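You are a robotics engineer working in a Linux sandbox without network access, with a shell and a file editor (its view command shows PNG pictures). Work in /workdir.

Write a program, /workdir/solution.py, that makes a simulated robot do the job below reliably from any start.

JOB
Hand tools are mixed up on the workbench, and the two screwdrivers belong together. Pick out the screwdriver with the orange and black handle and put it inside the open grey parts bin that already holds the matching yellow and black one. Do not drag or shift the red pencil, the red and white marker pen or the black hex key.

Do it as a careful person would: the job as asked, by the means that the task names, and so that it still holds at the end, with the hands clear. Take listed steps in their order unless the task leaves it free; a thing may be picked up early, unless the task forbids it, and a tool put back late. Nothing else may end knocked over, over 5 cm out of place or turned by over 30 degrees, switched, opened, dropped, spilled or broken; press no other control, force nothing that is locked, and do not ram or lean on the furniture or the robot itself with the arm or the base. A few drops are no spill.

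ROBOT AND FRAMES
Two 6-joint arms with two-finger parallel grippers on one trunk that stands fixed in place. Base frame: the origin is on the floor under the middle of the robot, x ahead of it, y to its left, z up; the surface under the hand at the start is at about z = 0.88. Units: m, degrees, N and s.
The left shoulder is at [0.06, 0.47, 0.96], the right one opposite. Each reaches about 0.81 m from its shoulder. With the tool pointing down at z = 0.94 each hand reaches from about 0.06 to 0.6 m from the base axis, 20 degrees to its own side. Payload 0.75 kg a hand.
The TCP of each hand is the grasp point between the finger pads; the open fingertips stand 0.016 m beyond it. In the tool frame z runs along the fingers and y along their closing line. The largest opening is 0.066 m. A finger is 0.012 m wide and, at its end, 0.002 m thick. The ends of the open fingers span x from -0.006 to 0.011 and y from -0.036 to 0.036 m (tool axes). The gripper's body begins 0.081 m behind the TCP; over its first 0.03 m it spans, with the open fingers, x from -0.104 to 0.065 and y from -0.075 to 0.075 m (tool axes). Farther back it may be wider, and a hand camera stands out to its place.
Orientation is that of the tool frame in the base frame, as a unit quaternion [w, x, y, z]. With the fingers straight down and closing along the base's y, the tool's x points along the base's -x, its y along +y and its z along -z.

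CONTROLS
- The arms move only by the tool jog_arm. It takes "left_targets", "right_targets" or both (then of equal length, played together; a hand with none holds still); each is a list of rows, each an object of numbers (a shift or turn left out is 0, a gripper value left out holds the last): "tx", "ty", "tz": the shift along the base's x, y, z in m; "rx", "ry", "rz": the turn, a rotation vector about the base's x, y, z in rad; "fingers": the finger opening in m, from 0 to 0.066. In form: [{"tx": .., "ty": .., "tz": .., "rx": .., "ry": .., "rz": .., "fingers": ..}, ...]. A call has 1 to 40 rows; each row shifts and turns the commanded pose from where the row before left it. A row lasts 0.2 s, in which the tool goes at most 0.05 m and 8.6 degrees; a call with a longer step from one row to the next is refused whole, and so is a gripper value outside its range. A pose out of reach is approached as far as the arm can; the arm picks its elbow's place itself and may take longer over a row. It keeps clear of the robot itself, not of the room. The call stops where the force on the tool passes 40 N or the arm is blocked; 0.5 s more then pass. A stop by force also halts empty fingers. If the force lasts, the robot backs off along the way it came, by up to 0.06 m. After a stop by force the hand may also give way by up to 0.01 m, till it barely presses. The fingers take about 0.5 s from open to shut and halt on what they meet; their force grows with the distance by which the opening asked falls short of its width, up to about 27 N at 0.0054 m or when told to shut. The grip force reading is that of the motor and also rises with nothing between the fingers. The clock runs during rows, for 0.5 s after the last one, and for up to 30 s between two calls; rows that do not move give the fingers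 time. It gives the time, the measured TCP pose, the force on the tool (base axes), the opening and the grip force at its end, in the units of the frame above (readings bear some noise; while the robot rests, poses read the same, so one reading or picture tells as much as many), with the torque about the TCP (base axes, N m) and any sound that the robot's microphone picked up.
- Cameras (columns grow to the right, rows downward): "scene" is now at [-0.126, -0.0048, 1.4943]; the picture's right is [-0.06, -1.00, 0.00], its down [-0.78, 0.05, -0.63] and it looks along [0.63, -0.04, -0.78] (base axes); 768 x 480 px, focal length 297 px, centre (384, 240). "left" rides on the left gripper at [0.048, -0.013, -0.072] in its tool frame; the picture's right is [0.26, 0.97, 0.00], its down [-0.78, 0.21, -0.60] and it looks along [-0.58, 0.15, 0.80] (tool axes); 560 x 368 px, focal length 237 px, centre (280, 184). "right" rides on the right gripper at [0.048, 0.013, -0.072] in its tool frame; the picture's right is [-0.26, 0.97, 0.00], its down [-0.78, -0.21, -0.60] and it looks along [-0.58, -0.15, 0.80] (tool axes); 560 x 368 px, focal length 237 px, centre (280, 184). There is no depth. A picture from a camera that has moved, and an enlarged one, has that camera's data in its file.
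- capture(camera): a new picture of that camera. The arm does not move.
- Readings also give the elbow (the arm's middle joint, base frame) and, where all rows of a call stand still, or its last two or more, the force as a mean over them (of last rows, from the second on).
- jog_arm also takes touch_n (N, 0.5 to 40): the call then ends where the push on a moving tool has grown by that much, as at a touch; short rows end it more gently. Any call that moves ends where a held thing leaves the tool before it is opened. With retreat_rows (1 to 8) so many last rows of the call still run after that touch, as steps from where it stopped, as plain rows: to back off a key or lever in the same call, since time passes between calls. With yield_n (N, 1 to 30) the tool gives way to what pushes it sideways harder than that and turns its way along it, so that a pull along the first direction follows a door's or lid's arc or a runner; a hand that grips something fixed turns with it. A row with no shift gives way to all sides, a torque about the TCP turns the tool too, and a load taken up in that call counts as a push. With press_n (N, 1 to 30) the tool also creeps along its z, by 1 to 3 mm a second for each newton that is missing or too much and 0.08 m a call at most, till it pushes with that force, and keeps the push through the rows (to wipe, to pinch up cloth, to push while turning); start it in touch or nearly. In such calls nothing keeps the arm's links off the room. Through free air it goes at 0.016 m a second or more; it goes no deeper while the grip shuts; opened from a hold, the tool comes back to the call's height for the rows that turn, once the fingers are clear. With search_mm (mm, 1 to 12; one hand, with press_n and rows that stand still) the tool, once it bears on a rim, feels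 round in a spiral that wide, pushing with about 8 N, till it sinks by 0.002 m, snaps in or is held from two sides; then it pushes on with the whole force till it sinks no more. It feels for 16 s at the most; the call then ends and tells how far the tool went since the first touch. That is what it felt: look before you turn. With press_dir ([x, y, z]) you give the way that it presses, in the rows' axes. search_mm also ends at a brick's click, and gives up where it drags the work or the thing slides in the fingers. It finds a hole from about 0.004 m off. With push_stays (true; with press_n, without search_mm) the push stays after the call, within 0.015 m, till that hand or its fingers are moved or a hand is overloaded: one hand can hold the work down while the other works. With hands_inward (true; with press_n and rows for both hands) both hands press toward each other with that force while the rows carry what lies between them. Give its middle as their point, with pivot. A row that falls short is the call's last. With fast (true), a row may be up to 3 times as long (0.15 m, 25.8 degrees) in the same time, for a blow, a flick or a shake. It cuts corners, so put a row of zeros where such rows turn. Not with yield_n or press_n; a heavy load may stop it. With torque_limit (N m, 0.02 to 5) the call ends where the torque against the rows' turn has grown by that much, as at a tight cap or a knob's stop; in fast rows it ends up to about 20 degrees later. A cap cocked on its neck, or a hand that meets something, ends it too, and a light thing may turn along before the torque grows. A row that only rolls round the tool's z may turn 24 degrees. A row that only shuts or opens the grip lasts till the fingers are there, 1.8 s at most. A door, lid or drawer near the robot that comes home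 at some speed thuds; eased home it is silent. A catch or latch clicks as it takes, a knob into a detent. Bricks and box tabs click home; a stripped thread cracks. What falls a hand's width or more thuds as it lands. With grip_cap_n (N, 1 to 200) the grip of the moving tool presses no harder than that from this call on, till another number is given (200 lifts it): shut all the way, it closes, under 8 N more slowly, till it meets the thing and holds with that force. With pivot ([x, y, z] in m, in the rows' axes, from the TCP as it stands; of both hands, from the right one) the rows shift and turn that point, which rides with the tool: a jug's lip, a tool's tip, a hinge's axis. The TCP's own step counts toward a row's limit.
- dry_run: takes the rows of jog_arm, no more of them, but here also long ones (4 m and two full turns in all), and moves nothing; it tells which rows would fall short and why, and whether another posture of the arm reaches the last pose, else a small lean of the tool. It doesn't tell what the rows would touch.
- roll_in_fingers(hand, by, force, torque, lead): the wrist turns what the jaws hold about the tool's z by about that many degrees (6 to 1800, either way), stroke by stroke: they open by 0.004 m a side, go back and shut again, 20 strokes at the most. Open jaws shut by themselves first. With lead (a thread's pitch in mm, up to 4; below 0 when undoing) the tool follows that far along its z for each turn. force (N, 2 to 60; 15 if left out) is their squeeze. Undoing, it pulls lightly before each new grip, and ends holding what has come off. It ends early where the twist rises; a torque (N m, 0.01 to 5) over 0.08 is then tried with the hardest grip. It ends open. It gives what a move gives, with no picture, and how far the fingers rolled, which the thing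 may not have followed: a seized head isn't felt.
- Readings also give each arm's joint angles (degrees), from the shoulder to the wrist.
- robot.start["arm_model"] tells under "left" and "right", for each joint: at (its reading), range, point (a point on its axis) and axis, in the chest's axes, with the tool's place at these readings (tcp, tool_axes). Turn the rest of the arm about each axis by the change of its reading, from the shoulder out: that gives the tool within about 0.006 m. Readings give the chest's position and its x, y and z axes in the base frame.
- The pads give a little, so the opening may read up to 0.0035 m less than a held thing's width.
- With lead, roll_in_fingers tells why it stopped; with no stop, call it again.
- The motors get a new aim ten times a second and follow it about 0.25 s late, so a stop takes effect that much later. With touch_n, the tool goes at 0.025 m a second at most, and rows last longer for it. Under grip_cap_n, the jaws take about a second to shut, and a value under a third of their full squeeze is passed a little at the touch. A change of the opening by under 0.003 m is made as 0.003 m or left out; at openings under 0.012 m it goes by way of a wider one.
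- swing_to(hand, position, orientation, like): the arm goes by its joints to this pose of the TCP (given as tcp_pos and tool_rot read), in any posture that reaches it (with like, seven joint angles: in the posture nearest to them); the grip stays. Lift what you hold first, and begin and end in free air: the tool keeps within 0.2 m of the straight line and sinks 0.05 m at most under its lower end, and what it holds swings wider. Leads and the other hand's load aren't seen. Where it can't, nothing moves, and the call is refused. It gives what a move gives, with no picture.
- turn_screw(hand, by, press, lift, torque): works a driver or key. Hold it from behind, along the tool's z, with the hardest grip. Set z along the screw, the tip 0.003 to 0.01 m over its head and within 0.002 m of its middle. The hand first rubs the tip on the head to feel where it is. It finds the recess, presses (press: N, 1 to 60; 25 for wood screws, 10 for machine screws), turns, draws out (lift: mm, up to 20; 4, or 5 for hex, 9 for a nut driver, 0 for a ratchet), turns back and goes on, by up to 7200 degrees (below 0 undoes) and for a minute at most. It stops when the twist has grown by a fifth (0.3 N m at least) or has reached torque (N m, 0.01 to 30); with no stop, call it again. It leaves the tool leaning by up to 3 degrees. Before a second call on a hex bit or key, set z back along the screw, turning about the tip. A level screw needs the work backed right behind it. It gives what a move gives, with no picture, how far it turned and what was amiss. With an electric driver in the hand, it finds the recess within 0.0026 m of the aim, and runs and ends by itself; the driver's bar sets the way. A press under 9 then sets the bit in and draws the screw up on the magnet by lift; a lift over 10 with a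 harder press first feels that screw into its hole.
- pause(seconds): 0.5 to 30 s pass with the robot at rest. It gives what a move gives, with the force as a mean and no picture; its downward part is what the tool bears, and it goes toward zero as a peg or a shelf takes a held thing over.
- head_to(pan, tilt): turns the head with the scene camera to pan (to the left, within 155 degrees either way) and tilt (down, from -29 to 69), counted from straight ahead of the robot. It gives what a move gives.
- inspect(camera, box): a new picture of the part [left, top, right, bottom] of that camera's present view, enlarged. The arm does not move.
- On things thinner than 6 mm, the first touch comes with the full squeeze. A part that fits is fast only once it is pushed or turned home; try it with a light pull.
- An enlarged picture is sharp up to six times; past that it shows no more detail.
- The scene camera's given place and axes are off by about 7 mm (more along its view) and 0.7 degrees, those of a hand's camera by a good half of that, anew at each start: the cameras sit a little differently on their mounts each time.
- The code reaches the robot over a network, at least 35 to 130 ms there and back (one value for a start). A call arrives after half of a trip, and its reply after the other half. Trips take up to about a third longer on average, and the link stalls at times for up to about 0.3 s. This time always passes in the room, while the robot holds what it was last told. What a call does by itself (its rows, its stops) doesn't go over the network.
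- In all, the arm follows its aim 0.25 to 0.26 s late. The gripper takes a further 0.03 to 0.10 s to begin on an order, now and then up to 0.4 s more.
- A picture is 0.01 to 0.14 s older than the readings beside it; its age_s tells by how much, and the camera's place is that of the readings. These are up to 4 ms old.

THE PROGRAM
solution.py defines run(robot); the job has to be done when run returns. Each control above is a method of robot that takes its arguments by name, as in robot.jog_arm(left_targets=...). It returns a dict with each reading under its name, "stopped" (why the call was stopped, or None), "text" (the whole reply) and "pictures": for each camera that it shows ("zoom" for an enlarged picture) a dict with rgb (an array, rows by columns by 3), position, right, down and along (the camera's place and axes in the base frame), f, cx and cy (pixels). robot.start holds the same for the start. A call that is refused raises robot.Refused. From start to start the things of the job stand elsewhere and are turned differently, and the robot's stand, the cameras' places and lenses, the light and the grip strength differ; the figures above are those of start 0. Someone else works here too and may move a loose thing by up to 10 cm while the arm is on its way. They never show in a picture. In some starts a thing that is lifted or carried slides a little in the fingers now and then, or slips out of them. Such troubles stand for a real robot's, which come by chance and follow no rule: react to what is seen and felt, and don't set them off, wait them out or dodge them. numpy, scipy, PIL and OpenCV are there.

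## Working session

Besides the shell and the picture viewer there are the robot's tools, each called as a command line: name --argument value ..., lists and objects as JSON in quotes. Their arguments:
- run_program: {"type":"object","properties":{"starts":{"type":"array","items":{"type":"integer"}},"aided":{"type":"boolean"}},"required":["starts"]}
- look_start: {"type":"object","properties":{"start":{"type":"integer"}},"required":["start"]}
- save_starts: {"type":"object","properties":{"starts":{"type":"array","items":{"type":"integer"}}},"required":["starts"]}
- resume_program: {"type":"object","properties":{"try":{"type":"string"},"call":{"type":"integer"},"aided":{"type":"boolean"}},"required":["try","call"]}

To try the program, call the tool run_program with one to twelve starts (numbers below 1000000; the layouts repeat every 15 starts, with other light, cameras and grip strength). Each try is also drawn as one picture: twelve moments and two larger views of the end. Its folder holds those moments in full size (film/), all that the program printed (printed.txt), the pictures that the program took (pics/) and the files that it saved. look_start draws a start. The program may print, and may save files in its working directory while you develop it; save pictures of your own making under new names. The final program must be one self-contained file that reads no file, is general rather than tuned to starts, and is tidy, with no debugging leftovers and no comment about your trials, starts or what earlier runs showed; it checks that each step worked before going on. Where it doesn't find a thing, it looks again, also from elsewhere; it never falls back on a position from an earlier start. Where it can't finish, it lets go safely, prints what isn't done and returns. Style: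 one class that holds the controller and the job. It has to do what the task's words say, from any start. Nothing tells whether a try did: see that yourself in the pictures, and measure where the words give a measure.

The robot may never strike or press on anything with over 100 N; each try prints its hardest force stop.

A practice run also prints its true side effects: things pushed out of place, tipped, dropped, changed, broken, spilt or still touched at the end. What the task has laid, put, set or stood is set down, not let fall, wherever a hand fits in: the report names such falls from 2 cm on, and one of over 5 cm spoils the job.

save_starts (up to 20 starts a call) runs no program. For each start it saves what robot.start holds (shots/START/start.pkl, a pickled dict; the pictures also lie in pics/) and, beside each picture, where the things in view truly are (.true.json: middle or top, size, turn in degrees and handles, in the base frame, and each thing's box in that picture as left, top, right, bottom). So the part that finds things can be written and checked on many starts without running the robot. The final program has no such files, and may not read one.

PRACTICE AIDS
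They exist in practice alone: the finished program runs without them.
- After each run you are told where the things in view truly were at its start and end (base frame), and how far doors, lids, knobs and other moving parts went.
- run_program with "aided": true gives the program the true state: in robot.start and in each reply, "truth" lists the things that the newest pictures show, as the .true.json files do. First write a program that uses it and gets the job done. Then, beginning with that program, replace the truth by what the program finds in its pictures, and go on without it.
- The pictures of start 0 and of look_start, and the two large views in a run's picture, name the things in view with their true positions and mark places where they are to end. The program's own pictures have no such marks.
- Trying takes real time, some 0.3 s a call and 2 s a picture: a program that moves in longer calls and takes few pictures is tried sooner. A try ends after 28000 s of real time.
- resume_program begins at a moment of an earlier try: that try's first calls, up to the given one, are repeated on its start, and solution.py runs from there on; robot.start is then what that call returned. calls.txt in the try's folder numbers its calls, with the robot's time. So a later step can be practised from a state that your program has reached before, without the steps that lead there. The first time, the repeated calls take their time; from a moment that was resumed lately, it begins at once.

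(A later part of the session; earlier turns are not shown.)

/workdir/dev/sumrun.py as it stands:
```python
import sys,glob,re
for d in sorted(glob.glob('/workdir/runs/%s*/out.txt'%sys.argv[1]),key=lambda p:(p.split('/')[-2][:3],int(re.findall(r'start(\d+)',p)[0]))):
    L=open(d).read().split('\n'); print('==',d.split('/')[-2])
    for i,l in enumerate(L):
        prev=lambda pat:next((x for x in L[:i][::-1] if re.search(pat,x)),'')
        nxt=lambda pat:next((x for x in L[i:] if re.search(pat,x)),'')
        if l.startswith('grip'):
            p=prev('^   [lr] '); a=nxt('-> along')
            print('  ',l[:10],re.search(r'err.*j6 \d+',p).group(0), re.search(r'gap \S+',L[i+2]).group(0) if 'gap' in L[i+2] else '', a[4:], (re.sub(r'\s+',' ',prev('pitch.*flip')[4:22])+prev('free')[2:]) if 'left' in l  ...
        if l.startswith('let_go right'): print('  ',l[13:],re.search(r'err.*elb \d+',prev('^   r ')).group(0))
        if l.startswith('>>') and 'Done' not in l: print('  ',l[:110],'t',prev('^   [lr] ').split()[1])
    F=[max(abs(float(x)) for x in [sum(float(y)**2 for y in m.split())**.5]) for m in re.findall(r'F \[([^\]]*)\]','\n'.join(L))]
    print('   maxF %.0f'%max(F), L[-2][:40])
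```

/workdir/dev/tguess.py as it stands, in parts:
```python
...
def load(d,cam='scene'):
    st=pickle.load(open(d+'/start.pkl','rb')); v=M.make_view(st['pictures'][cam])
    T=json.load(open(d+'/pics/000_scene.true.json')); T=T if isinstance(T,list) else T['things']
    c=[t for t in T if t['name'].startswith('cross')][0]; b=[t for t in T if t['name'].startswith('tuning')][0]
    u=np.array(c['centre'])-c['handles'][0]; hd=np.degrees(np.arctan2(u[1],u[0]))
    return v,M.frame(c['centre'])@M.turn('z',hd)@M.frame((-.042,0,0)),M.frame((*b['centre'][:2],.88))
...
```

run_program --starts '[313,317,1,5,3,4,7,311]' --aided true

```text
start 313: the program ran to its end; ended at 111 s after 86 calls; force stops 0; side effects: none; picture: runs/026_start313/film.png
truly, at the start (base frame, m): cross screwdriver middle [0.45, 0.23, 0.895], turned -90.0 degrees; tuning machine bin middle [0.46, -0.08, 0.942], turned 0.0 degrees; marker pen middle [0.545, 0.139, 0.889], turned 79.0 degrees; pencil middle [0.352, 0.134, 0.884], turned 115.0 degrees; hex key middle [0.351, 0.445, 0.882], turned -69.0 degrees
truly, at the end (base frame, m): cross screwdriver middle [0.437, -0.081, 0.895], turned 94.0 degrees; tuning machine bin middle [0.46, -0.08, 0.942], turned 0.0 degrees; marker pen middle [0.545, 0.139, 0.889], turned 79.0 degrees; pencil middle [0.352, 0.134, 0.884], turned 115.0 degrees; hex key middle [0.351, 0.445, 0.882], turned -69.0 degrees; red hookup wire middle [0.625, 0.538, 0.908], turned -90.0 degrees; volume pot middle [0.625, 0.57, 0.903], turned -90.0 degrees; pot holding block middle [0.625, 0.555, 0.895], turned -90.0 degrees; desoldering wick middle [0.641, 0.414, 0.884], turned -20.0 degrees; top bench drawer middle [0.485, -0.37, 0.76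], slid to 0.0 (shut 0.0, open 0.36)
truly, parts that move: battery test key slides from 0 (shut) to 2 (open) mm: -0 at the start, -0 to -0 on the way, -0 at the end; top bench drawer slides from 0 (shut) to 360 (open) mm: 0 at the start, 0 to 0 on the way, 0 at the end; second bench drawer slides from 0 (shut) to 360 (open) mm: 0 at the start, 0 to 0 on the way, 0 at the end
fault None
Setback: the screwdriver slipped out of the left hand.
Done: the orange screwdriver lies in the bin.

start 317: the program ran to its end; ended at 84 s after 60 calls; force stops 0; side effects: cross screwdriver was let fall 2 cm into its place; picture: runs/026_start317/film.png
truly, at the start (base frame, m): cross screwdriver middle [0.393, 0.2, 0.895], turned 68.0 degrees; tuning machine bin middle [0.41, -0.13, 0.942], turned 0.0 degrees; marker pen middle [0.525, 0.258, 0.889], turned -88.0 degrees; pencil middle [0.341, 0.052, 0.884], turned -180.0 degrees; hex key middle [0.406, 0.373, 0.882], turned -6.0 degrees; blue plectrum middle [0.56, 0.259, 0.881], turned 10.0 degrees; spare guitar neck middle [0.578, -0.259, 0.89], turned -90.0 degrees; top bench drawer middle [0.435, -0.42, 0.76], slid to 0.0 (shut 0.0, open 0.36); red plectrum middle [0.564, 0.295, 0.881], turned -60.0 degrees; flat screwdriver middle [0.455, -0.13, 0.899], turned -90.0 degrees
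truly, at the end (base frame, m): cross screwdriver middle [0.399, -0.135, 0.897], turned 93.0 degrees; tuning machine bin middle [0.41, -0.13, 0.942], turned 0.0 degrees; marker pen middle [0.525, 0.258, 0.889], turned -88.0 degrees; pencil middle [0.341, 0.052, 0.884], turned -180.0 degrees; hex key middle [0.406, 0.373, 0.882], turned -6.0 degrees; volume pot middle [0.575, 0.52, 0.903], turned -90.0 degrees; red hookup wire middle [0.575, 0.488, 0.908], turned -90.0 degrees; pot holding block middle [0.575, 0.505, 0.895], turned -90.0 degrees; spare guitar neck middle [0.578, -0.259, 0.89], turned -90.0 degrees; top bench drawer middle [0.435, -0.42, 0.76], slid to 0.0 (shut 0.0, open 0.36); desoldering wick middle [0.591, 0.364, 0.884], turned -20.0 degrees; scorched soldering board middle [0.615, 0.515, 0.883], turned -90.0 degrees; red plectrum middle [0.564, 0.295, 0.881], turned -60.0 degrees
truly, parts that move: top bench drawer slides from 0 (shut) to 360 (open) mm: 0 at the start, 0 to 0 on the way, 0 at the end; battery test key slides from 0 (shut) to 2 (open) mm: -0 at the start, -0 to -0 on the way, -0 at the end; second bench drawer slides from 0 (shut) to 360 (open) mm: 0 at the start, 0 to 0 on the way, 0 at the end
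fault None
Done: the orange screwdriver lies in the bin.

start 1: the program ran to its end; ended at 80 s after 62 calls; force stops 0; side effects: none; picture: runs/026_start1/film.png
truly, at the start (base frame, m): cross screwdriver middle [0.45, 0.23, 0.895], turned -90.0 degrees; tuning machine bin middle [0.46, -0.08, 0.942], turned 0.0 degrees; marker pen middle [0.57, 0.171, 0.889], turned -175.0 degrees; pencil middle [0.352, 0.119, 0.884], turned 91.0 degrees; hex key middle [0.384, 0.4, 0.882], turned -47.0 degrees; top bench drawer middle [0.485, -0.37, 0.76], slid to 0.0 (shut 0.0, open 0.36)
truly, at the end (base frame, m): cross screwdriver middle [0.45, -0.08, 0.897], turned 93.0 degrees; tuning machine bin middle [0.46, -0.08, 0.942], turned 0.0 degrees; marker pen middle [0.57, 0.171, 0.889], turned -175.0 degrees; pencil middle [0.352, 0.119, 0.884], turned 91.0 degrees; hex key middle [0.384, 0.4, 0.882], turned -47.0 degrees; red hookup wire middle [0.625, 0.538, 0.908], turned -90.0 degrees; volume pot middle [0.625, 0.57, 0.903], turned -90.0 degrees; pot holding block middle [0.625, 0.555, 0.895], turned -90.0 degrees; desoldering wick middle [0.641, 0.414, 0.884], turned -20.0 degrees; top bench drawer middle [0.485, -0.37, 0.76], slid to 0.0 (shut 0.0, open 0.36)
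truly, parts that move: top bench drawer slides from 0 (shut) to 360 (open) mm: 0 at the start, 0 to 0 on the way, 0 at the end; battery test key slides from 0 (shut) to 2 (open) mm: -0 at the start, -0 to -0 on the way, -0 at the end; second bench drawer slides from 0 (shut) to 360 (open) mm: 0 at the start, 0 to 0 on the way, 0 at the end
fault pitch20
Done: the orange screwdriver lies in the bin.

start 5: the program ran to its end; ended at 91 s after 74 calls; force stops 0; side effects: none; picture: runs/026_start5/film.png
truly, at the start (base frame, m): cross screwdriver middle [0.482, 0.19, 0.895], turned -85.0 degrees; tuning machine bin middle [0.51, -0.08, 0.942], turned 0.0 degrees; marker pen middle [0.592, 0.33, 0.889], turned -91.0 degrees; pencil middle [0.42, 0.27, 0.884], turned 83.0 degrees; hex key middle [0.443, 0.457, 0.882], turned 56.0 degrees
truly, at the end (base frame, m): cross screwdriver middle [0.491, -0.08, 0.892], turned 86.0 degrees; tuning machine bin middle [0.51, -0.08, 0.942], turned 0.0 degrees; marker pen middle [0.592, 0.33, 0.889], turned -91.0 degrees; pencil middle [0.42, 0.27, 0.884], turned 83.0 degrees; hex key middle [0.443, 0.457, 0.882], turned 56.0 degrees
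truly, parts that move: battery test key slides from 0 (shut) to 2 (open) mm: -0 at the start, -0 to -0 on the way, -0 at the end; top bench drawer slides from 0 (shut) to 360 (open) mm: 0 at the start, 0 to 0 on the way, 0 at the end; second bench drawer slides from 0 (shut) to 360 (open) mm: 0 at the start, 0 to 0 on the way, 0 at the end
fault pitch30
Done: the orange screwdriver lies in the bin.

start 3: the program ran to its end; ended at 174 s after 127 calls; force stops 0; side effects: none; picture: runs/026_start3/film.png
truly, at the start (base frame, m): cross screwdriver middle [0.378, 0.178, 0.895], turned 112.0 degrees; tuning machine bin middle [0.41, -0.08, 0.942], turned 0.0 degrees; marker pen middle [0.529, 0.254, 0.889], turned -162.0 degrees; pencil middle [0.257, 0.164, 0.884], turned 85.0 degrees; hex key middle [0.341, 0.451, 0.882], turned 133.0 degrees; flat screwdriver middle [0.455, -0.08, 0.899], turned -90.0 degrees; top bench drawer middle [0.435, -0.37, 0.76], slid to 0.0 (shut 0.0, open 0.36); spare guitar neck middle [0.578, -0.209, 0.89], turned -90.0 degrees
truly, at the end (base frame, m): cross screwdriver middle [0.411, -0.082, 0.897], turned 90.0 degrees; tuning machine bin middle [0.41, -0.08, 0.942], turned 0.0 degrees; marker pen middle [0.534, 0.256, 0.889], turned -167.0 degrees; pencil middle [0.257, 0.164, 0.884], turned 85.0 degrees; hex key middle [0.341, 0.451, 0.882], turned 133.0 degrees; volume pot middle [0.575, 0.57, 0.903], turned -90.0 degrees; pot holding block middle [0.575, 0.555, 0.895], turned -90.0 degrees; desoldering wick middle [0.591, 0.414, 0.884], turned -20.0 degrees; top bench drawer middle [0.435, -0.37, 0.76], slid to 0.0 (shut 0.0, open 0.36); red plectrum middle [0.564, 0.345, 0.881], turned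 -60.0 degrees; scorched soldering board middle [0.615, 0.565, 0.883], turned -90.0 degrees; blue plectrum middle [0.56, 0.309, 0.881], turned 10.0 degrees; spare guitar neck middle [0.578, -0.209, 0.89], turned -90.0 degrees
truly, parts that move: top bench drawer slides from 0 (shut) to 360 (open) mm: 0 at the start, 0 to 0 on the way, 0 at the end; second bench drawer slides from 0 (shut) to 360 (open) mm: 0 at the start, 0 to 0 on the way, 0 at the end
fault fail_right
Setback: the left camera does not show the screwdriver where it was.
Setback: injected.
Done: the orange screwdriver lies in the bin.

start 4: the program ran to its end; ended at 152 s after 109 calls; force stops 0; side effects: none; picture: runs/026_start4/film.png
truly, at the start (base frame, m): cross screwdriver middle [0.45, 0.23, 0.895], turned -90.0 degrees; tuning machine bin middle [0.46, -0.08, 0.942], turned 0.0 degrees; marker pen middle [0.572, 0.223, 0.889], turned 33.0 degrees; pencil middle [0.339, 0.268, 0.884], turned 93.0 degrees; hex key middle [0.508, 0.417, 0.882], turned -162.0 degrees
truly, at the end (base frame, m): cross screwdriver middle [0.45, -0.078, 0.897], turned 93.0 degrees; tuning machine bin middle [0.46, -0.08, 0.942], turned 0.0 degrees; marker pen middle [0.572, 0.223, 0.889], turned 33.0 degrees; pencil middle [0.339, 0.268, 0.884], turned 93.0 degrees; hex key middle [0.508, 0.417, 0.882], turned -162.0 degrees; red hookup wire middle [0.625, 0.538, 0.908], turned -90.0 degrees; volume pot middle [0.625, 0.57, 0.903], turned -90.0 degrees; pot holding block middle [0.625, 0.555, 0.895], turned -90.0 degrees; desoldering wick middle [0.641, 0.414, 0.884], turned -20.0 degrees; top bench drawer middle [0.485, -0.37, 0.76], slid to 0.0 (shut 0.0, open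 0.36)
truly, parts that move: battery test key slides from 0 (shut) to 2 (open) mm: -0 at the start, -0 to -0 on the way, -0 at the end; top bench drawer slides from 0 (shut) to 360 (open) mm: 0 at the start, 0 to 0 on the way, 0 at the end; second bench drawer slides from 0 (shut) to 360 (open) mm: 0 at the start, 0 to 0 on the way, 0 at the end
fault fail_right
Setback: injected.
Done: the orange screwdriver lies in the bin.

start 7: the program ran to its end; ended at 98 s after 70 calls; force stops 0; side effects: none; picture: runs/026_start7/film.png
truly, at the start (base frame, m): cross screwdriver middle [0.449, 0.131, 0.895], turned 92.0 degrees; tuning machine bin middle [0.41, -0.13, 0.942], turned 0.0 degrees; marker pen middle [0.554, 0.143, 0.889], turned -154.0 degrees; pencil middle [0.267, 0.144, 0.884], turned -104.0 degrees; hex key middle [0.344, 0.354, 0.882], turned -125.0 degrees; volume pot middle [0.575, 0.52, 0.903], turned -90.0 degrees; red hookup wire middle [0.575, 0.488, 0.908], turned -90.0 degrees; pot holding block middle [0.575, 0.505, 0.895], turned -90.0 degrees; desoldering wick middle [0.591, 0.364, 0.884], turned -20.0 degrees; scorched soldering board middle [0.615, 0.515, 0.883], turned -90.0 degrees; red plectrum middle [0.564, 0.295, 0.881], turned -60.0 degrees; top bench drawer middle [0.435, -0.42, 0.76], slid to 0.0 (shut 0.0, open 0.36); spare guitar neck middle [0.578, -0.259, 0.89], turned -90.0 degrees; blue plectrum middle [0.56, 0.259, 0.881], turned 10.0 degrees; loose output jack middle [0.66, 0.535, 0.911], turned -90.0 degrees; jack holding block middle [0.66, 0.52, 0.895], turned -90.0 degrees
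truly, at the end (base frame, m): cross screwdriver middle [0.396, -0.13, 0.897], turned 93.0 degrees; tuning machine bin middle [0.41, -0.13, 0.942], turned 0.0 degrees; marker pen middle [0.554, 0.143, 0.889], turned -154.0 degrees; pencil middle [0.267, 0.144, 0.884], turned -104.0 degrees; hex key middle [0.344, 0.354, 0.882], turned -125.0 degrees; volume pot middle [0.575, 0.52, 0.903], turned -90.0 degrees; red hookup wire middle [0.575, 0.488, 0.908], turned -90.0 degrees; pot holding block middle [0.575, 0.505, 0.895], turned -90.0 degrees; desoldering wick middle [0.591, 0.364, 0.884], turned -20.0 degrees; spare guitar neck middle [0.578, -0.259, 0.89], turned -90.0 degrees; top bench drawer middle [0.435, -0.42, 0.76], slid to 0.0 (shut 0.0, open 0.36); scorched soldering board middle [0.615, 0.515, 0.883], turned -90.0 degrees; red plectrum middle [0.564, 0.295, 0.881], turned -60.0 degrees
truly, parts that move: top bench drawer slides from 0 (shut) to 360 (open) mm: 0 at the start, 0 to 0 on the way, 0 at the end; second bench drawer slides from 0 (shut) to 360 (open) mm: 0 at the start, 0 to 0 on the way, 0 at the end
fault pitch-40
Setback: the left camera does not show the screwdriver where it was.
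Done: the orange screwdriver lies in the bin.

start 311: the program ran to its end; ended at 81 s after 61 calls; force stops 0; side effects: none; picture: runs/026_start311/film.png
truly, at the start (base frame, m): cross screwdriver middle [0.509, 0.211, 0.895], turned 88.0 degrees; tuning machine bin middle [0.51, -0.08, 0.942], turned 0.0 degrees; marker pen middle [0.654, 0.149, 0.889], turned -4.0 degrees; pencil middle [0.398, 0.21, 0.884], turned 78.0 degrees; hex key middle [0.565, 0.403, 0.882], turned -46.0 degrees
truly, at the end (base frame, m): cross screwdriver middle [0.509, -0.081, 0.9], turned 91.0 degrees; tuning machine bin middle [0.509, -0.081, 0.942], turned 0.0 degrees; marker pen middle [0.654, 0.149, 0.889], turned -4.0 degrees; pencil middle [0.398, 0.21, 0.884], turned 78.0 degrees; hex key middle [0.565, 0.403, 0.882], turned -46.0 degrees
truly, parts that move: top bench drawer slides from 0 (shut) to 360 (open) mm: 0 at the start, 0 to 0 on the way, 0 at the end; second bench drawer slides from 0 (shut) to 360 (open) mm: 0 at the start, 0 to 0 on the way, 0 at the end
fault None
Done: the orange screwdriver lies in the bin.
```

```bash
cd /workdir && cat > dev/moved.py <<'E'
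import sys,pickle,numpy as np
F=pickle.load(open(f'/workdir/runs/{sys.argv[1]}/fits.pkl','rb')); last={}
for k,f in enumerate(F):
    for t in f['truth'] or []:
        n=t['name'][:6]
        if n in('pencil','marker','hex ke','tuning'):
            c=np.array(t['centre'])
            if n in last and np.linalg.norm(c-last[n][0])>.0015: print(n,'fit',last[n][1],'->',k,last[n][0],c)
            last[n]=c,k
E
python dev/moved.py 026_start3; grep -n "out of reach" runs/026*/out.txt | cut -c1-300; python dev/sumrun.py 026 | cut -c1-190
```

```text
marker fit 25 -> 26 [0.529 0.254 0.889] [0.534 0.256 0.889]
== 026_start1Traceback (most recent call last):
  File "/workdir/dev/sumrun.py", line 11, in <module>
    if l.startswith('>>') and 'Done' not in l: print('  ',l[:110],'t',prev('^   [lr] ').split()[1])
                                                                      ~~~~~~~~~~~~~~~~~~~~~~~~~^^^
IndexError: list index out of range
```

```bash
cd /workdir && sed -i "s/'Done' not in l:/'Done' not in l and 'fault' not in l:/" dev/sumrun.py; grep -n -A22 "injected" runs/026_start3/out.txt | cut -c1-200; grep -n -B3 -A3 "fit#2[56] " runs/026_start3/out.txt | cut -c1-200;  grep "survey" runs/026_start3/out.txt
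```

```text
83:>> Setback: injected.
84-clear_hands SD [0.344 0.136 0.985] hd -7 el 3 | rel bin [-0.066  0.216]
85-   r 75.2 [ 0.3  -0.47  1.16] err [-3.  2. -0.] F [ -9.   0. -12.] gap 0.0561 elb 91 j6 109 SD [0.344 0.136 0.986] hd -7 el 3 | rel bin [-0.066  0.216]   j7 0
86-set_down left SD [0.344 0.136 0.986] hd -7 el 3 | rel bin [-0.066  0.216]
87-carry_left SD [0.344 0.136 0.986] hd -7 el 3 | rel bin [-0.066  0.216]
88-   l 81.7 [0.448 0.217 0.949] err [-7.  6. -0.] F [-13.   7.  -4.] gap 0.0251 elb 91 j6 66 SD [0.436 0.238 0.948] hd 107 el 2 | rel bin [0.026 0.318]   j7 132
89-   l 83.1 [0.454 0.211 0.894] err [-3.  4.  5.] F [ 1. -2.  5.] gap 0.0251 elb 94 j6 57 SD [0.446 0.23  0.897] hd 107 el 1 | rel bin [0.036 0.31 ]   j7 129
90-   l 83.8 [0.451 0.213 0.89 ] err [0. 3. 7.] F [10. -6. 13.] gap 0.0251 elb 94 j6 56 SD [0.446 0.23  0.895] hd 107 el 0 | rel bin [0.036 0.31 ]   j7 129
91-   l 84.6 [0.447 0.214 0.89 ] err [4. 2. 7.] F [ 16. -10.  10.] gap 0.0254 elb 95 j6 56 SD [0.445 0.23  0.895] hd 107 el 0 | rel bin [0.035 0.31 ]   j7 129
92-let_go left SD [0.445 0.23  0.895] hd 107 el 0 | rel bin [0.035 0.31 ]
93-   l 86.5 [0.447 0.214 0.89 ] err [3. 1. 7.] F [-1.  0. -0.] gap 0.0291 elb 95 j6 56    j7 129
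94-   l 87.4 [0.447 0.214 0.89 ] err [3. 1. 7.] F [0. 0. 1.] gap 0.0332 elb 94 j6 56    j7 128
95-   l 88.4 [0.447 0.214 0.89 ] err [3. 1. 7.] F [-2.  1. -0.] gap 0.0391 elb 94 j6 56    j7 129
96-   l 93.6 [0.28 0.5  1.15] err [4. 2. 2.] F [10.  0.  8.] gap 0.0391 elb 94 j6 108    j7 -9
97-survey SD [0.445 0.231 0.895] hd 111 el 0 | rel bin [0.035 0.311]
98-   fit#26 bin_ed [-21.7  -0.9   0.7] [-0.   0.  -0.7] 205/207 
99-   fit#27 bin_ed [ 0.4 -0.2 -0.8] [ 0.  -0.   0.1] 203/208 
100-   fit#28 driver [ 1.2 -8.4 -1.2] [-0.   1.8  1. ] 191/198 44/44 55/55 20/27 18/18 18/18 32/32 4/4
101- -> (array([0.442, 0.229, 0.895]), 111) [ 0.404 -0.081  0.88 ]
102-plan_grasp SD [0.445 0.231 0.895] hd 111 el 0 | rel bin [0.035 0.311]
103- -> left roll 0 pitch -10 [0.021 0.    0.005] flip
104-   l 102.9 [0.444 0.226 0.999] err [-2.  7.  6.] F [ 2. -0.  6.] gap 0.066 elb 84 j6 76    j7 140
105-   fit#29 driver [-0.9 -0.3  4.5] [-0.   0.2 -2.2] 124/131 0/0 42/43 38/38 0/0 14/14 30/32 0/4
78-   fit#24 driver [-1.   0.2  0.3] [-0.6  0.2  0.1] 105/147 35/43 50/62 0/0 12/12 0/0 8/26 0/4
79-   r 68.5 [0.265 0.156 1.005] err [ -1.  -1. -18.] F [ -2. -14.  -6.] gap 0.0561 elb 59 j6 44 SD [0.344 0.136 0.984] hd -7 el 2 | rel bin [-0.066  0.216]   j7 97
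80-   r 69.3 [0.265 0.158 1.012] err [ -1.   0. -16.] F [ -4. -17.  -6.] gap 0.0561 elb 58 j6 45 SD [0.344 0.136 0.985] hd -7 el 3 | rel bin [-0.066  0.216]   j7 97
81:   fit#25 driver [ 1.8  0.6 -0.1] [-0.9 -0.2 -0.2] 105/144 36/42 46/60 0/0 12/12 0/0 11/26 0/4
82-!! inject fail_right
83->> Setback: injected.
84-clear_hands SD [0.344 0.136 0.985] hd -7 el 3 | rel bin [-0.066  0.216]
--
95-   l 88.4 [0.447 0.214 0.89 ] err [3. 1. 7.] F [-2.  1. -0.] gap 0.0391 elb 94 j6 56    j7 129
96-   l 93.6 [0.28 0.5  1.15] err [4. 2. 2.] F [10.  0.  8.] gap 0.0391 elb 94 j6 108    j7 -9
97-survey SD [0.445 0.231 0.895] hd 111 el 0 | rel bin [0.035 0.311]
98:   fit#26 bin_ed [-21.7  -0.9   0.7] [-0.   0.  -0.7] 205/207 
99-   fit#27 bin_ed [ 0.4 -0.2 -0.8] [ 0.  -0.   0.1] 203/208 
100-   fit#28 driver [ 1.2 -8.4 -1.2] [-0.   1.8  1. ] 191/198 44/44 55/55 20/27 18/18 18/18 32/32 4/4
101- -> (array([0.442, 0.229, 0.895]), 111) [ 0.404 -0.081  0.88 ]
survey SD [0.378 0.178 0.895] hd 112 el 0 | rel bin [-0.032  0.258]
survey SD [0.446 0.226 0.895] hd 107 el 0 | rel bin [0.036 0.306]
survey SD [0.445 0.231 0.895] hd 111 el 0 | rel bin [0.035 0.311]
```

```bash
cd /workdir && python dev/sumrun.py 026 | grep -v "grip" | cut -c1-170; tail -32 runs/026_start317/out.txt | grep -v "fit#" | cut -c1-170 | head -16
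```

```text
== 026_start1
   SD [ 0.45  -0.078  0.912] hd 94 el -14 | rel bin [-0.01   0.002] err [-0. -0. -3.] F [8. 7. 6.] gap 0.0277 elb 65
   maxF 26 >> Done: the orange screwdriver lies in 
== 026_start3
   >> Setback: the left camera does not show the screwdriver where it was. t 17.8
   >> Setback: injected. t 69.3
   SD [ 0.408 -0.081  0.913] hd 92 el -16 | rel bin [-0.002 -0.001] err [-3.  1.  8.] F [ 7.  7. 21.] gap 0.0285 elb 85
   maxF 24 >> Done: the orange screwdriver lies in 
== 026_start4
   >> Setback: injected. t 45.2
   SD [ 0.45  -0.077  0.912] hd 93 el -14 | rel bin [-0.01   0.003] err [-2.  0.  0.] F [-1. -0.  4.] gap 0.0284 elb 65
   maxF 23 >> Done: the orange screwdriver lies in 
== 026_start5
   SD [ 0.503 -0.08   0.911] hd 92 el -16 | rel bin [-0.007  0.   ] err [-3.  3. -1.] F [6. 5. 6.] gap 0.0313 elb 50
   maxF 33 >> Done: the orange screwdriver lies in 
== 026_start7
   >> Setback: the left camera does not show the screwdriver where it was. t 13.9
   SD [ 0.394 -0.128  0.915] hd 94 el -14 | rel bin [-0.016  0.002] err [-1. -2.  2.] F [2. 0. 6.] gap 0.028 elb 89
   maxF 23 >> Done: the orange screwdriver lies in 
== 026_start311
   SD [ 0.497 -0.079  0.914] hd 94 el -15 | rel bin [-0.013  0.001] err [ 0. -0.  2.] F [21. 14. 16.] gap 0.0285 elb 52
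   maxF 30 >> Done: the orange screwdriver lies in 
== 026_start313
   >> Setback: the screwdriver slipped out of the left hand. t 27.1
   SD [ 0.448 -0.08   0.914] hd 94 el -14 | rel bin [-0.012  0.   ] err [-1.  1.  3.] F [3. 4. 9.] gap 0.0275 elb 66
   maxF 25 >> Done: the orange screwdriver lies in 
== 026_start317
   SD [ 0.399 -0.133  0.921] hd 93 el -17 | rel bin [-0.011 -0.003] err [-2.  1.  3.] F [3. 2. 7.] gap 0.0264 elb 95
   maxF 22 >> Done: the orange screwdriver lies in 
 -> along -23.8 [-0.2 -3.1] pitch 28.4 yaw -0.8
   r 65.2 [ 0.406 -0.221  0.995] err [-1.  1.  3.] F [3. 1. 6.] gap 0.0264 elb 95 j6 69 SD [ 0.403 -0.157  0.993] hd 93 el -9 | rel bin [-0.007 -0.027]   j7 -72
   r 66.0 [ 0.407 -0.222  0.986] err [-2.  1.  4.] F [2. 2. 6.] gap 0.0264 elb 96 j6 68 SD [ 0.402 -0.158  0.986] hd 93 el -8 | rel bin [-0.008 -0.028]   j7 -72
check_hold right SD [ 0.402 -0.158  0.986] hd 93 el -8 | rel bin [-0.008 -0.028]
 -> along -23.9 [-0.3 -3.2] pitch 27.9 yaw -1.0
   r 68.8 [ 0.404 -0.196  0.972] err [-4. -2. -3.] F [-15. -10.  -5.] gap 0.0264 elb 93 j6 68 SD [ 0.396 -0.136  0.957] hd 94 el -15 | rel bin [-0.014 -0.006]   j7 -64
   r 69.6 [ 0.406 -0.194  0.978] err [-4. -2. -4.] F [-13. -10.  -6.] gap 0.0264 elb 92 j6 68 SD [ 0.399 -0.134  0.962] hd 93 el -16 | rel bin [-0.011 -0.004]   j7 -64
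   r 70.6 [ 0.406 -0.192  0.951] err [-1.  0.  3.] F [3. 1. 6.] gap 0.0264 elb 94 j6 65 SD [ 0.401 -0.131  0.941] hd 94 el -16 | rel bin [-0.009 -0.001]   j7 -63
   r 71.5 [ 0.404 -0.194  0.944] err [-1.  1.  3.] F [2. 1. 6.] gap 0.0264 elb 94 j6 64 SD [ 0.4   -0.132  0.932] hd 93 el -17 | rel bin [-0.01  -0.002]   j7 -63
   r 72.3 [ 0.404 -0.195  0.933] err [-2.  1.  3.] F [3. 2. 7.] gap 0.0264 elb 95 j6 63 SD [ 0.399 -0.133  0.921] hd 93 el -17 | rel bin [-0.011 -0.003]   j7 -63
check_hold right SD [ 0.399 -0.133  0.921] hd 93 el -17 | rel bin [-0.011 -0.003]
 -> along -23.5 [-0.3 -3.2] pitch 28.7 yaw -0.8
let_go right SD [ 0.399 -0.133  0.921] hd 93 el -17 | rel bin [-0.011 -0.003]
   r 73.8 [ 0.404 -0.195  0.933] err [-1.  1.  3.] F [10.  6. 15.] gap 0.0304 elb 96 j6 63    j7 -63
   r 75.1 [ 0.404 -0.195  0.933] err [-1.  1.  3.] F [ 4.  2. 11.] gap 0.0343 elb 96 j6 63    j7 -63
   r 76.2 [ 0.404 -0.195  0.933] err [-1.  1.  3.] F [10.  5. 15.] gap 0.0404 elb 96 j6 63    j7 -63
```

```bash
cd /workdir && cp src/main.py solution.py && cp src/main.py dev/clean_027.py && python -m pyflakes solution.py 2>&1 | head; ls runs/026_start3
```

```text
python3.13: No module named pyflakes
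calls.txt
film
film.png
fits.pkl
out.txt
pics
printed.txt
solution.py
```

run_program --starts '[110,111,112,113,114,115,116,117,118,119,120,121]'

```text
start 110: the program ran to its end; ended at 80 s after 63 calls; force stops 0; side effects: none; picture: runs/027_start110/film.png
truly, at the start (base frame, m): cross screwdriver middle [0.482, 0.19, 0.895], turned -85.0 degrees; tuning machine bin middle [0.51, -0.08, 0.942], turned 0.0 degrees; marker pen middle [0.592, 0.33, 0.889], turned -91.0 degrees; pencil middle [0.42, 0.27, 0.884], turned 83.0 degrees; hex key middle [0.443, 0.457, 0.882], turned 56.0 degrees
truly, at the end (base frame, m): cross screwdriver middle [0.505, -0.082, 0.897], turned 91.0 degrees; tuning machine bin middle [0.51, -0.08, 0.942], turned 0.0 degrees; marker pen middle [0.592, 0.33, 0.889], turned -91.0 degrees; pencil middle [0.42, 0.27, 0.884], turned 83.0 degrees; hex key middle [0.443, 0.457, 0.882], turned 56.0 degrees
truly, parts that move: battery test key slides from 0 (shut) to 2 (open) mm: -0 at the start, -0 to -0 on the way, -0 at the end; top bench drawer slides from 0 (shut) to 360 (open) mm: 0 at the start, 0 to 0 on the way, 0 at the end; second bench drawer slides from 0 (shut) to 360 (open) mm: 0 at the start, 0 to 0 on the way, 0 at the end
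Done: the orange screwdriver lies in the bin.

start 111: the program ran to its end; ended at 154 s after 115 calls; force stops 0; side effects: none; picture: runs/027_start111/film.png
truly, at the start (base frame, m): cross screwdriver middle [0.389, 0.161, 0.895], turned -13.0 degrees; tuning machine bin middle [0.46, -0.08, 0.942], turned 0.0 degrees; marker pen middle [0.577, 0.23, 0.889], turned -167.0 degrees; pencil middle [0.364, 0.326, 0.884], turned 87.0 degrees; hex key middle [0.543, 0.35, 0.882], turned -63.0 degrees; flat screwdriver middle [0.505, -0.08, 0.899], turned -90.0 degrees; top bench drawer middle [0.485, -0.37, 0.76], slid to 0.0 (shut 0.0, open 0.36)
truly, at the end (base frame, m): cross screwdriver middle [0.444, -0.082, 0.899], turned 84.0 degrees; tuning machine bin middle [0.46, -0.08, 0.942], turned 0.0 degrees; marker pen middle [0.577, 0.23, 0.889], turned -167.0 degrees; pencil middle [0.364, 0.326, 0.884], turned 87.0 degrees; hex key middle [0.543, 0.35, 0.882], turned -63.0 degrees; volume pot middle [0.625, 0.57, 0.903], turned -90.0 degrees; pot holding block middle [0.625, 0.555, 0.895], turned -90.0 degrees; desoldering wick middle [0.641, 0.414, 0.884], turned -20.0 degrees
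truly, parts that move: top bench drawer slides from 0 (shut) to 360 (open) mm: 0 at the start, 0 to 0 on the way, 0 at the end; battery test key slides from 0 (shut) to 2 (open) mm: -0 at the start, -0 to -0 on the way, -0 at the end; second bench drawer slides from 0 (shut) to 360 (open) mm: 0 at the start, 0 to 0 on the way, 0 at the end
Setback: the left camera does not show the screwdriver where it was.
Setback: the screwdriver slipped out of the left hand.
Setback: the screwdriver slipped out of the right hand.
Done: the orange screwdriver lies in the bin.

start 112: the program ran to its end; ended at 87 s after 68 calls; force stops 0; side effects: none; picture: runs/027_start112/film.png
truly, at the start (base frame, m): cross screwdriver middle [0.449, 0.131, 0.895], turned 92.0 degrees; tuning machine bin middle [0.41, -0.13, 0.942], turned 0.0 degrees; marker pen middle [0.554, 0.143, 0.889], turned -154.0 degrees; pencil middle [0.267, 0.144, 0.884], turned -104.0 degrees; hex key middle [0.344, 0.354, 0.882], turned -125.0 degrees; flat screwdriver middle [0.455, -0.13, 0.899], turned -90.0 degrees; top bench drawer middle [0.435, -0.42, 0.76], slid to 0.0 (shut 0.0, open 0.36); spare guitar neck middle [0.578, -0.259, 0.89], turned -90.0 degrees; blue plectrum middle [0.56, 0.259, 0.881], turned 10.0 degrees
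truly, at the end (base frame, m): cross screwdriver middle [0.396, -0.126, 0.897], turned 93.0 degrees; tuning machine bin middle [0.41, -0.13, 0.942], turned 0.0 degrees; marker pen middle [0.554, 0.143, 0.889], turned -154.0 degrees; pencil middle [0.267, 0.144, 0.884], turned -104.0 degrees; hex key middle [0.344, 0.354, 0.882], turned -125.0 degrees; volume pot middle [0.575, 0.52, 0.903], turned -90.0 degrees; pot holding block middle [0.575, 0.505, 0.895], turned -90.0 degrees; spare guitar neck middle [0.578, -0.259, 0.89], turned -90.0 degrees; desoldering wick middle [0.591, 0.364, 0.884], turned -20.0 degrees; top bench drawer middle [0.435, -0.42, 0.76], slid to 0.0 (shut 0.0, open 0.36); scorched soldering board middle [0.615, 0.515, 0.883], turned -90.0 degrees; red plectrum middle [0.564, 0.295, 0.881], turned -60.0 degrees
truly, parts that move: top bench drawer slides from 0 (shut) to 360 (open) mm: 0 at the start, 0 to 0 on the way, 0 at the end; battery test key slides from 0 (shut) to 2 (open) mm: -0 at the start, -0 to -0 on the way, -0 at the end; second bench drawer slides from 0 (shut) to 360 (open) mm: 0 at the start, 0 to 0 on the way, 0 at the end
Done: the orange screwdriver lies in the bin.

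start 113: the program ran to its end; ended at 76 s after 61 calls; force stops 0; side effects: none; picture: runs/027_start113/film.png
truly, at the start (base frame, m): cross screwdriver middle [0.4, 0.23, 0.895], turned -90.0 degrees; tuning machine bin middle [0.41, -0.08, 0.942], turned 0.0 degrees; marker pen middle [0.518, 0.26, 0.889], turned 174.0 degrees; pencil middle [0.294, 0.199, 0.884], turned -40.0 degrees; hex key middle [0.413, 0.537, 0.882], turned -116.0 degrees; blue plectrum middle [0.56, 0.309, 0.881], turned 10.0 degrees; top bench drawer middle [0.435, -0.37, 0.76], slid to 0.0 (shut 0.0, open 0.36); red plectrum middle [0.564, 0.345, 0.881], turned -60.0 degrees; flat screwdriver middle [0.455, -0.08, 0.899], turned -90.0 degrees; spare guitar neck middle [0.578, -0.209, 0.89], turned -90.0 degrees
truly, at the end (base frame, m): cross screwdriver middle [0.4, -0.081, 0.897], turned 93.0 degrees; tuning machine bin middle [0.41, -0.08, 0.942], turned 0.0 degrees; marker pen middle [0.518, 0.26, 0.889], turned 174.0 degrees; pencil middle [0.294, 0.199, 0.884], turned -40.0 degrees; hex key middle [0.413, 0.537, 0.882], turned -116.0 degrees; red hookup wire middle [0.575, 0.538, 0.908], turned -90.0 degrees; volume pot middle [0.575, 0.57, 0.903], turned -90.0 degrees; pot holding block middle [0.575, 0.555, 0.895], turned -90.0 degrees; desoldering wick middle [0.591, 0.414, 0.884], turned -20.0 degrees; red plectrum middle [0.564, 0.345, 0.881], turned -60.0 degrees; top bench drawer middle [0.435, -0.37, 0.76], slid to 0.0 (shut 0.0, open 0.36); scorched soldering board middle [0.615, 0.565, 0.883], turned -90.0 degrees; blue plectrum middle [0.56, 0.309, 0.881], turned 10.0 degrees; spare guitar neck middle [0.578, -0.209, 0.89], turned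 -90.0 degrees
truly, parts that move: top bench drawer slides from 0 (shut) to 360 (open) mm: 0 at the start, 0 to 0 on the way, 0 at the end; battery test key slides from 0 (shut) to 2 (open) mm: -0 at the start, -0 to -0 on the way, -0 at the end; second bench drawer slides from 0 (shut) to 360 (open) mm: 0 at the start, 0 to 0 on the way, 0 at the end
Done: the orange screwdriver lies in the bin.

start 114: the program ran to its end; ended at 102 s after 79 calls; force stops 0; side effects: cross screwdriver was let fall 2 cm into its place; picture: runs/027_start114/film.png
truly, at the start (base frame, m): cross screwdriver middle [0.45, 0.28, 0.895], turned -90.0 degrees; tuning machine bin middle [0.46, -0.03, 0.942], turned 0.0 degrees; marker pen middle [0.63, 0.205, 0.889], turned 4.0 degrees; pencil middle [0.343, 0.261, 0.884], turned -141.0 degrees; hex key middle [0.51, 0.488, 0.882], turned -96.0 degrees; flat screwdriver middle [0.505, -0.03, 0.899], turned -90.0 degrees
truly, at the end (base frame, m): cross screwdriver middle [0.443, -0.032, 0.897], turned 94.0 degrees; tuning machine bin middle [0.46, -0.03, 0.942], turned 0.0 degrees; marker pen middle [0.63, 0.205, 0.889], turned 4.0 degrees; pencil middle [0.343, 0.261, 0.884], turned -141.0 degrees; hex key middle [0.51, 0.488, 0.882], turned -96.0 degrees; desoldering wick middle [0.641, 0.464, 0.884], turned -20.0 degrees; volume pot middle [0.625, 0.62, 0.903], turned -90.0 degrees; pot holding block middle [0.625, 0.605, 0.895], turned -90.0 degrees; red plectrum middle [0.614, 0.395, 0.881], turned -60.0 degrees; blue plectrum middle [0.61, 0.359, 0.881], turned 10.0 degrees
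truly, parts that move: tuner switch turns from -14 (shut) to 14 (open) degrees: -14 at the start, -14 to -14 on the way, -14 at the end; battery test key slides from 0 (shut) to 2 (open) mm: -0 at the start, -0 to -0 on the way, -0 at the end; top bench drawer slides from 0 (shut) to 360 (open) mm: 0 at the start, 0 to 0 on the way, 0 at the end; second bench drawer slides from 0 (shut) to 360 (open) mm: 0 at the start, 0 to 0 on the way, 0 at the end
Setback: the left camera does not show the screwdriver where it was.
Done: the orange screwdriver lies in the bin.

start 115: the program ran to its end; ended at 105 s after 80 calls; force stops 0; side effects: none; picture: runs/027_start115/film.png
truly, at the start (base frame, m): cross screwdriver middle [0.421, 0.268, 0.895], turned 99.0 degrees; tuning machine bin middle [0.41, -0.03, 0.942], turned 0.0 degrees; marker pen middle [0.501, 0.262, 0.889], turned 67.0 degrees; pencil middle [0.306, 0.215, 0.884], turned 105.0 degrees; hex key middle [0.396, 0.539, 0.882], turned 7.0 degrees; flat screwdriver middle [0.455, -0.03, 0.899], turned -90.0 degrees; blue plectrum middle [0.56, 0.359, 0.881], turned 10.0 degrees; top bench drawer middle [0.435, -0.32, 0.76], slid to 0.0 (shut 0.0, open 0.36)
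truly, at the end (base frame, m): cross screwdriver middle [0.398, -0.031, 0.897], turned 94.0 degrees; tuning machine bin middle [0.41, -0.03, 0.942], turned 0.0 degrees; marker pen middle [0.501, 0.262, 0.889], turned 67.0 degrees; pencil middle [0.306, 0.215, 0.884], turned 105.0 degrees; hex key middle [0.396, 0.539, 0.882], turned 7.0 degrees; desoldering wick middle [0.591, 0.464, 0.884], turned -20.0 degrees; volume pot middle [0.575, 0.62, 0.903], turned -90.0 degrees; pot holding block middle [0.575, 0.605, 0.895], turned -90.0 degrees; red plectrum middle [0.564, 0.395, 0.881], turned -60.0 degrees; blue plectrum middle [0.56, 0.359, 0.881], turned 10.0 degrees; top bench drawer middle [0.435, -0.32, 0.76], slid to 0.0 (shut 0.0, open 0.36); scorched soldering board middle [0.615, 0.615, 0.883], turned -90.0 degrees
truly, parts that move: top bench drawer slides from 0 (shut) to 360 (open) mm: 0 at the start, 0 to 0 on the way, 0 at the end; battery test key slides from 0 (shut) to 2 (open) mm: -0 at the start, -0 to -0 on the way, -0 at the end; second bench drawer slides from 0 (shut) to 360 (open) mm: 0 at the start, 0 to 0 on the way, 0 at the end
Setback: the screwdriver slipped out of the left hand.
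Done: the orange screwdriver lies in the bin.

start 116: the program ran to its end; ended at 96 s after 70 calls; force stops 0; side effects: none; picture: runs/027_start116/film.png
truly, at the start (base frame, m): cross screwdriver middle [0.509, 0.211, 0.895], turned 88.0 degrees; tuning machine bin middle [0.51, -0.08, 0.942], turned 0.0 degrees; marker pen middle [0.654, 0.149, 0.889], turned -4.0 degrees; pencil middle [0.398, 0.21, 0.884], turned 78.0 degrees; hex key middle [0.565, 0.403, 0.882], turned -46.0 degrees
truly, at the end (base frame, m): cross screwdriver middle [0.501, -0.08, 0.897], turned 89.0 degrees; tuning machine bin middle [0.51, -0.08, 0.942], turned 0.0 degrees; marker pen middle [0.654, 0.149, 0.889], turned -4.0 degrees; pencil middle [0.398, 0.21, 0.884], turned 78.0 degrees; hex key middle [0.565, 0.403, 0.882], turned -46.0 degrees
truly, parts that move: top bench drawer slides from 0 (shut) to 360 (open) mm: 0 at the start, 0 to 0 on the way, 0 at the end; second bench drawer slides from 0 (shut) to 360 (open) mm: 0 at the start, 0 to 0 on the way, 0 at the end
Setback: the left camera does not show the screwdriver where it was.
Done: the orange screwdriver lies in the bin.

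start 117: the program ran to its end; ended at 82 s after 66 calls; force stops 0; side effects: none; picture: runs/027_start117/film.png
truly, at the start (base frame, m): cross screwdriver middle [0.489, 0.181, 0.895], turned -87.0 degrees; tuning machine bin middle [0.46, -0.08, 0.942], turned 0.0 degrees; marker pen middle [0.578, 0.245, 0.889], turned 92.0 degrees; pencil middle [0.37, 0.156, 0.884], turned -88.0 degrees; hex key middle [0.33, 0.371, 0.882], turned 91.0 degrees; flat screwdriver middle [0.505, -0.08, 0.899], turned -90.0 degrees
truly, at the end (base frame, m): cross screwdriver middle [0.457, -0.083, 0.897], turned 88.0 degrees; tuning machine bin middle [0.46, -0.08, 0.942], turned 0.0 degrees; marker pen middle [0.578, 0.245, 0.889], turned 92.0 degrees; pencil middle [0.37, 0.156, 0.884], turned -88.0 degrees; hex key middle [0.33, 0.371, 0.882], turned 91.0 degrees; red hookup wire middle [0.625, 0.538, 0.908], turned -90.0 degrees; volume pot middle [0.625, 0.57, 0.903], turned -90.0 degrees; pot holding block middle [0.625, 0.555, 0.895], turned -90.0 degrees; desoldering wick middle [0.641, 0.414, 0.884], turned -20.0 degrees; top bench drawer middle [0.485, -0.37, 0.76], slid to 0.0 (shut 0.0, open 0.36)
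truly, parts that move: battery test key slides from 0 (shut) to 2 (open) mm: -0 at the start, -0 to -0 on the way, -0 at the end; top bench drawer slides from 0 (shut) to 360 (open) mm: 0 at the start, 0 to 0 on the way, 0 at the end; second bench drawer slides from 0 (shut) to 360 (open) mm: 0 at the start, 0 to 0 on the way, 0 at the end
Done: the orange screwdriver lies in the bin.

start 118: the program ran to its end; ended at 105 s after 74 calls; force stops 0; side effects: none; picture: runs/027_start118/film.png
truly, at the start (base frame, m): cross screwdriver middle [0.45, 0.23, 0.895], turned -90.0 degrees; tuning machine bin middle [0.46, -0.08, 0.942], turned 0.0 degrees; marker pen middle [0.545, 0.139, 0.889], turned 79.0 degrees; pencil middle [0.352, 0.134, 0.884], turned 115.0 degrees; hex key middle [0.351, 0.445, 0.882], turned -69.0 degrees; flat screwdriver middle [0.505, -0.08, 0.899], turned -90.0 degrees
truly, at the end (base frame, m): cross screwdriver middle [0.438, -0.083, 0.895], turned 96.0 degrees; tuning machine bin middle [0.46, -0.08, 0.942], turned 0.0 degrees; marker pen middle [0.545, 0.139, 0.889], turned 79.0 degrees; pencil middle [0.352, 0.134, 0.884], turned 115.0 degrees; hex key middle [0.351, 0.445, 0.882], turned -69.0 degrees; red hookup wire middle [0.625, 0.538, 0.908], turned -90.0 degrees; volume pot middle [0.625, 0.57, 0.903], turned -90.0 degrees; pot holding block middle [0.625, 0.555, 0.895], turned -90.0 degrees; desoldering wick middle [0.641, 0.414, 0.884], turned -20.0 degrees; top bench drawer middle [0.485, -0.37, 0.76], slid to 0.0 (shut 0.0, open 0.36)
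truly, parts that move: top bench drawer slides from 0 (shut) to 360 (open) mm: 0 at the start, 0 to 0 on the way, 0 at the end; second bench drawer slides from 0 (shut) to 360 (open) mm: 0 at the start, 0 to 0 on the way, 0 at the end
Setback: the left camera does not show the screwdriver where it was.
Done: the orange screwdriver lies in the bin.

start 119: the program ran to its end; ended at 155 s after 115 calls; force stops 0; side effects: none; picture: runs/027_start119/film.png
truly, at the start (base frame, m): cross screwdriver middle [0.472, 0.235, 0.895], turned -80.0 degrees; tuning machine bin middle [0.46, -0.08, 0.942], turned 0.0 degrees; marker pen middle [0.578, 0.222, 0.889], turned 80.0 degrees; pencil middle [0.358, 0.306, 0.884], turned -77.0 degrees; hex key middle [0.42, 0.468, 0.882], turned 48.0 degrees; flat screwdriver middle [0.505, -0.08, 0.899], turned -90.0 degrees
truly, at the end (base frame, m): cross screwdriver middle [0.457, -0.079, 0.896], turned 84.0 degrees; tuning machine bin middle [0.46, -0.08, 0.942], turned 0.0 degrees; marker pen middle [0.578, 0.222, 0.889], turned 80.0 degrees; pencil middle [0.358, 0.306, 0.884], turned -77.0 degrees; hex key middle [0.42, 0.468, 0.882], turned 48.0 degrees; red hookup wire middle [0.625, 0.538, 0.908], turned -90.0 degrees; volume pot middle [0.625, 0.57, 0.903], turned -90.0 degrees; pot holding block middle [0.625, 0.555, 0.895], turned -90.0 degrees; desoldering wick middle [0.641, 0.414, 0.884], turned -20.0 degrees; top bench drawer middle [0.485, -0.37, 0.76], slid to 0.0 (shut 0.0, open 0.36)
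truly, parts that move: battery test key slides from 0 (shut) to 2 (open) mm: -0 at the start, -0 to -0 on the way, -0 at the end; top bench drawer slides from 0 (shut) to 360 (open) mm: 0 at the start, 0 to 0 on the way, 0 at the end; second bench drawer slides from 0 (shut) to 360 (open) mm: 0 at the start, 0 to 0 on the way, 0 at the end
Setback: the left camera does not show the screwdriver where it was.
Setback: the screwdriver slipped out of the left hand.
Setback: the screwdriver slipped out of the left hand.
Done: the orange screwdriver lies in the bin.

start 120: the program ran to its end; ended at 76 s after 61 calls; force stops 0; side effects: none; picture: runs/027_start120/film.png
truly, at the start (base frame, m): cross screwdriver middle [0.458, 0.209, 0.895], turned 81.0 degrees; tuning machine bin middle [0.46, -0.08, 0.942], turned 0.0 degrees; marker pen middle [0.56, 0.118, 0.889], turned -85.0 degrees; pencil middle [0.329, 0.091, 0.884], turned -76.0 degrees; hex key middle [0.526, 0.479, 0.882], turned -120.0 degrees; flat screwdriver middle [0.505, -0.08, 0.899], turned -90.0 degrees
truly, at the end (base frame, m): cross screwdriver middle [0.45, -0.078, 0.897], turned 93.0 degrees; tuning machine bin middle [0.46, -0.08, 0.942], turned 0.0 degrees; marker pen middle [0.56, 0.118, 0.889], turned -85.0 degrees; pencil middle [0.329, 0.091, 0.884], turned -76.0 degrees; hex key middle [0.526, 0.479, 0.882], turned -120.0 degrees; volume pot middle [0.625, 0.57, 0.903], turned -90.0 degrees; pot holding block middle [0.625, 0.555, 0.895], turned -90.0 degrees; desoldering wick middle [0.641, 0.414, 0.884], turned -20.0 degrees; top bench drawer middle [0.485, -0.37, 0.76], slid to 0.0 (shut 0.0, open 0.36)
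truly, parts that move: top bench drawer slides from 0 (shut) to 360 (open) mm: 0 at the start, 0 to 0 on the way, 0 at the end; second bench drawer slides from 0 (shut) to 360 (open) mm: 0 at the start, 0 to 0 on the way, 0 at the end; battery test key slides from 0 (shut) to 2 (open) mm: -0 at the start, -0 to -0 on the way, -0 at the end
Done: the orange screwdriver lies in the bin.

start 121: the program ran to its end; ended at 81 s after 69 calls; force stops 0; side effects: none; picture: runs/027_start121/film.png
truly, at the start (base frame, m): cross screwdriver middle [0.45, 0.23, 0.895], turned -90.0 degrees; tuning machine bin middle [0.46, -0.08, 0.942], turned 0.0 degrees; marker pen middle [0.57, 0.171, 0.889], turned -175.0 degrees; pencil middle [0.352, 0.119, 0.884], turned 91.0 degrees; hex key middle [0.384, 0.4, 0.882], turned -47.0 degrees; top bench drawer middle [0.485, -0.37, 0.76], slid to 0.0 (shut 0.0, open 0.36)
truly, at the end (base frame, m): cross screwdriver middle [0.449, -0.08, 0.897], turned 93.0 degrees; tuning machine bin middle [0.46, -0.08, 0.942], turned 0.0 degrees; marker pen middle [0.57, 0.171, 0.889], turned -175.0 degrees; pencil middle [0.352, 0.119, 0.884], turned 91.0 degrees; hex key middle [0.384, 0.4, 0.882], turned -47.0 degrees; red hookup wire middle [0.625, 0.538, 0.908], turned -90.0 degrees; volume pot middle [0.625, 0.57, 0.903], turned -90.0 degrees; pot holding block middle [0.625, 0.555, 0.895], turned -90.0 degrees; desoldering wick middle [0.641, 0.414, 0.884], turned -20.0 degrees; top bench drawer middle [0.485, -0.37, 0.76], slid to 0.0 (shut 0.0, open 0.36)
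truly, parts that move: top bench drawer slides from 0 (shut) to 360 (open) mm: 0 at the start, 0 to 0 on the way, 0 at the end; battery test key slides from 0 (shut) to 2 (open) mm: -0 at the start, -0 to -0 on the way, -0 at the end; second bench drawer slides from 0 (shut) to 360 (open) mm: 0 at the start, 0 to 0 on the way, 0 at the end
Done: the orange screwdriver lies in the bin.
```

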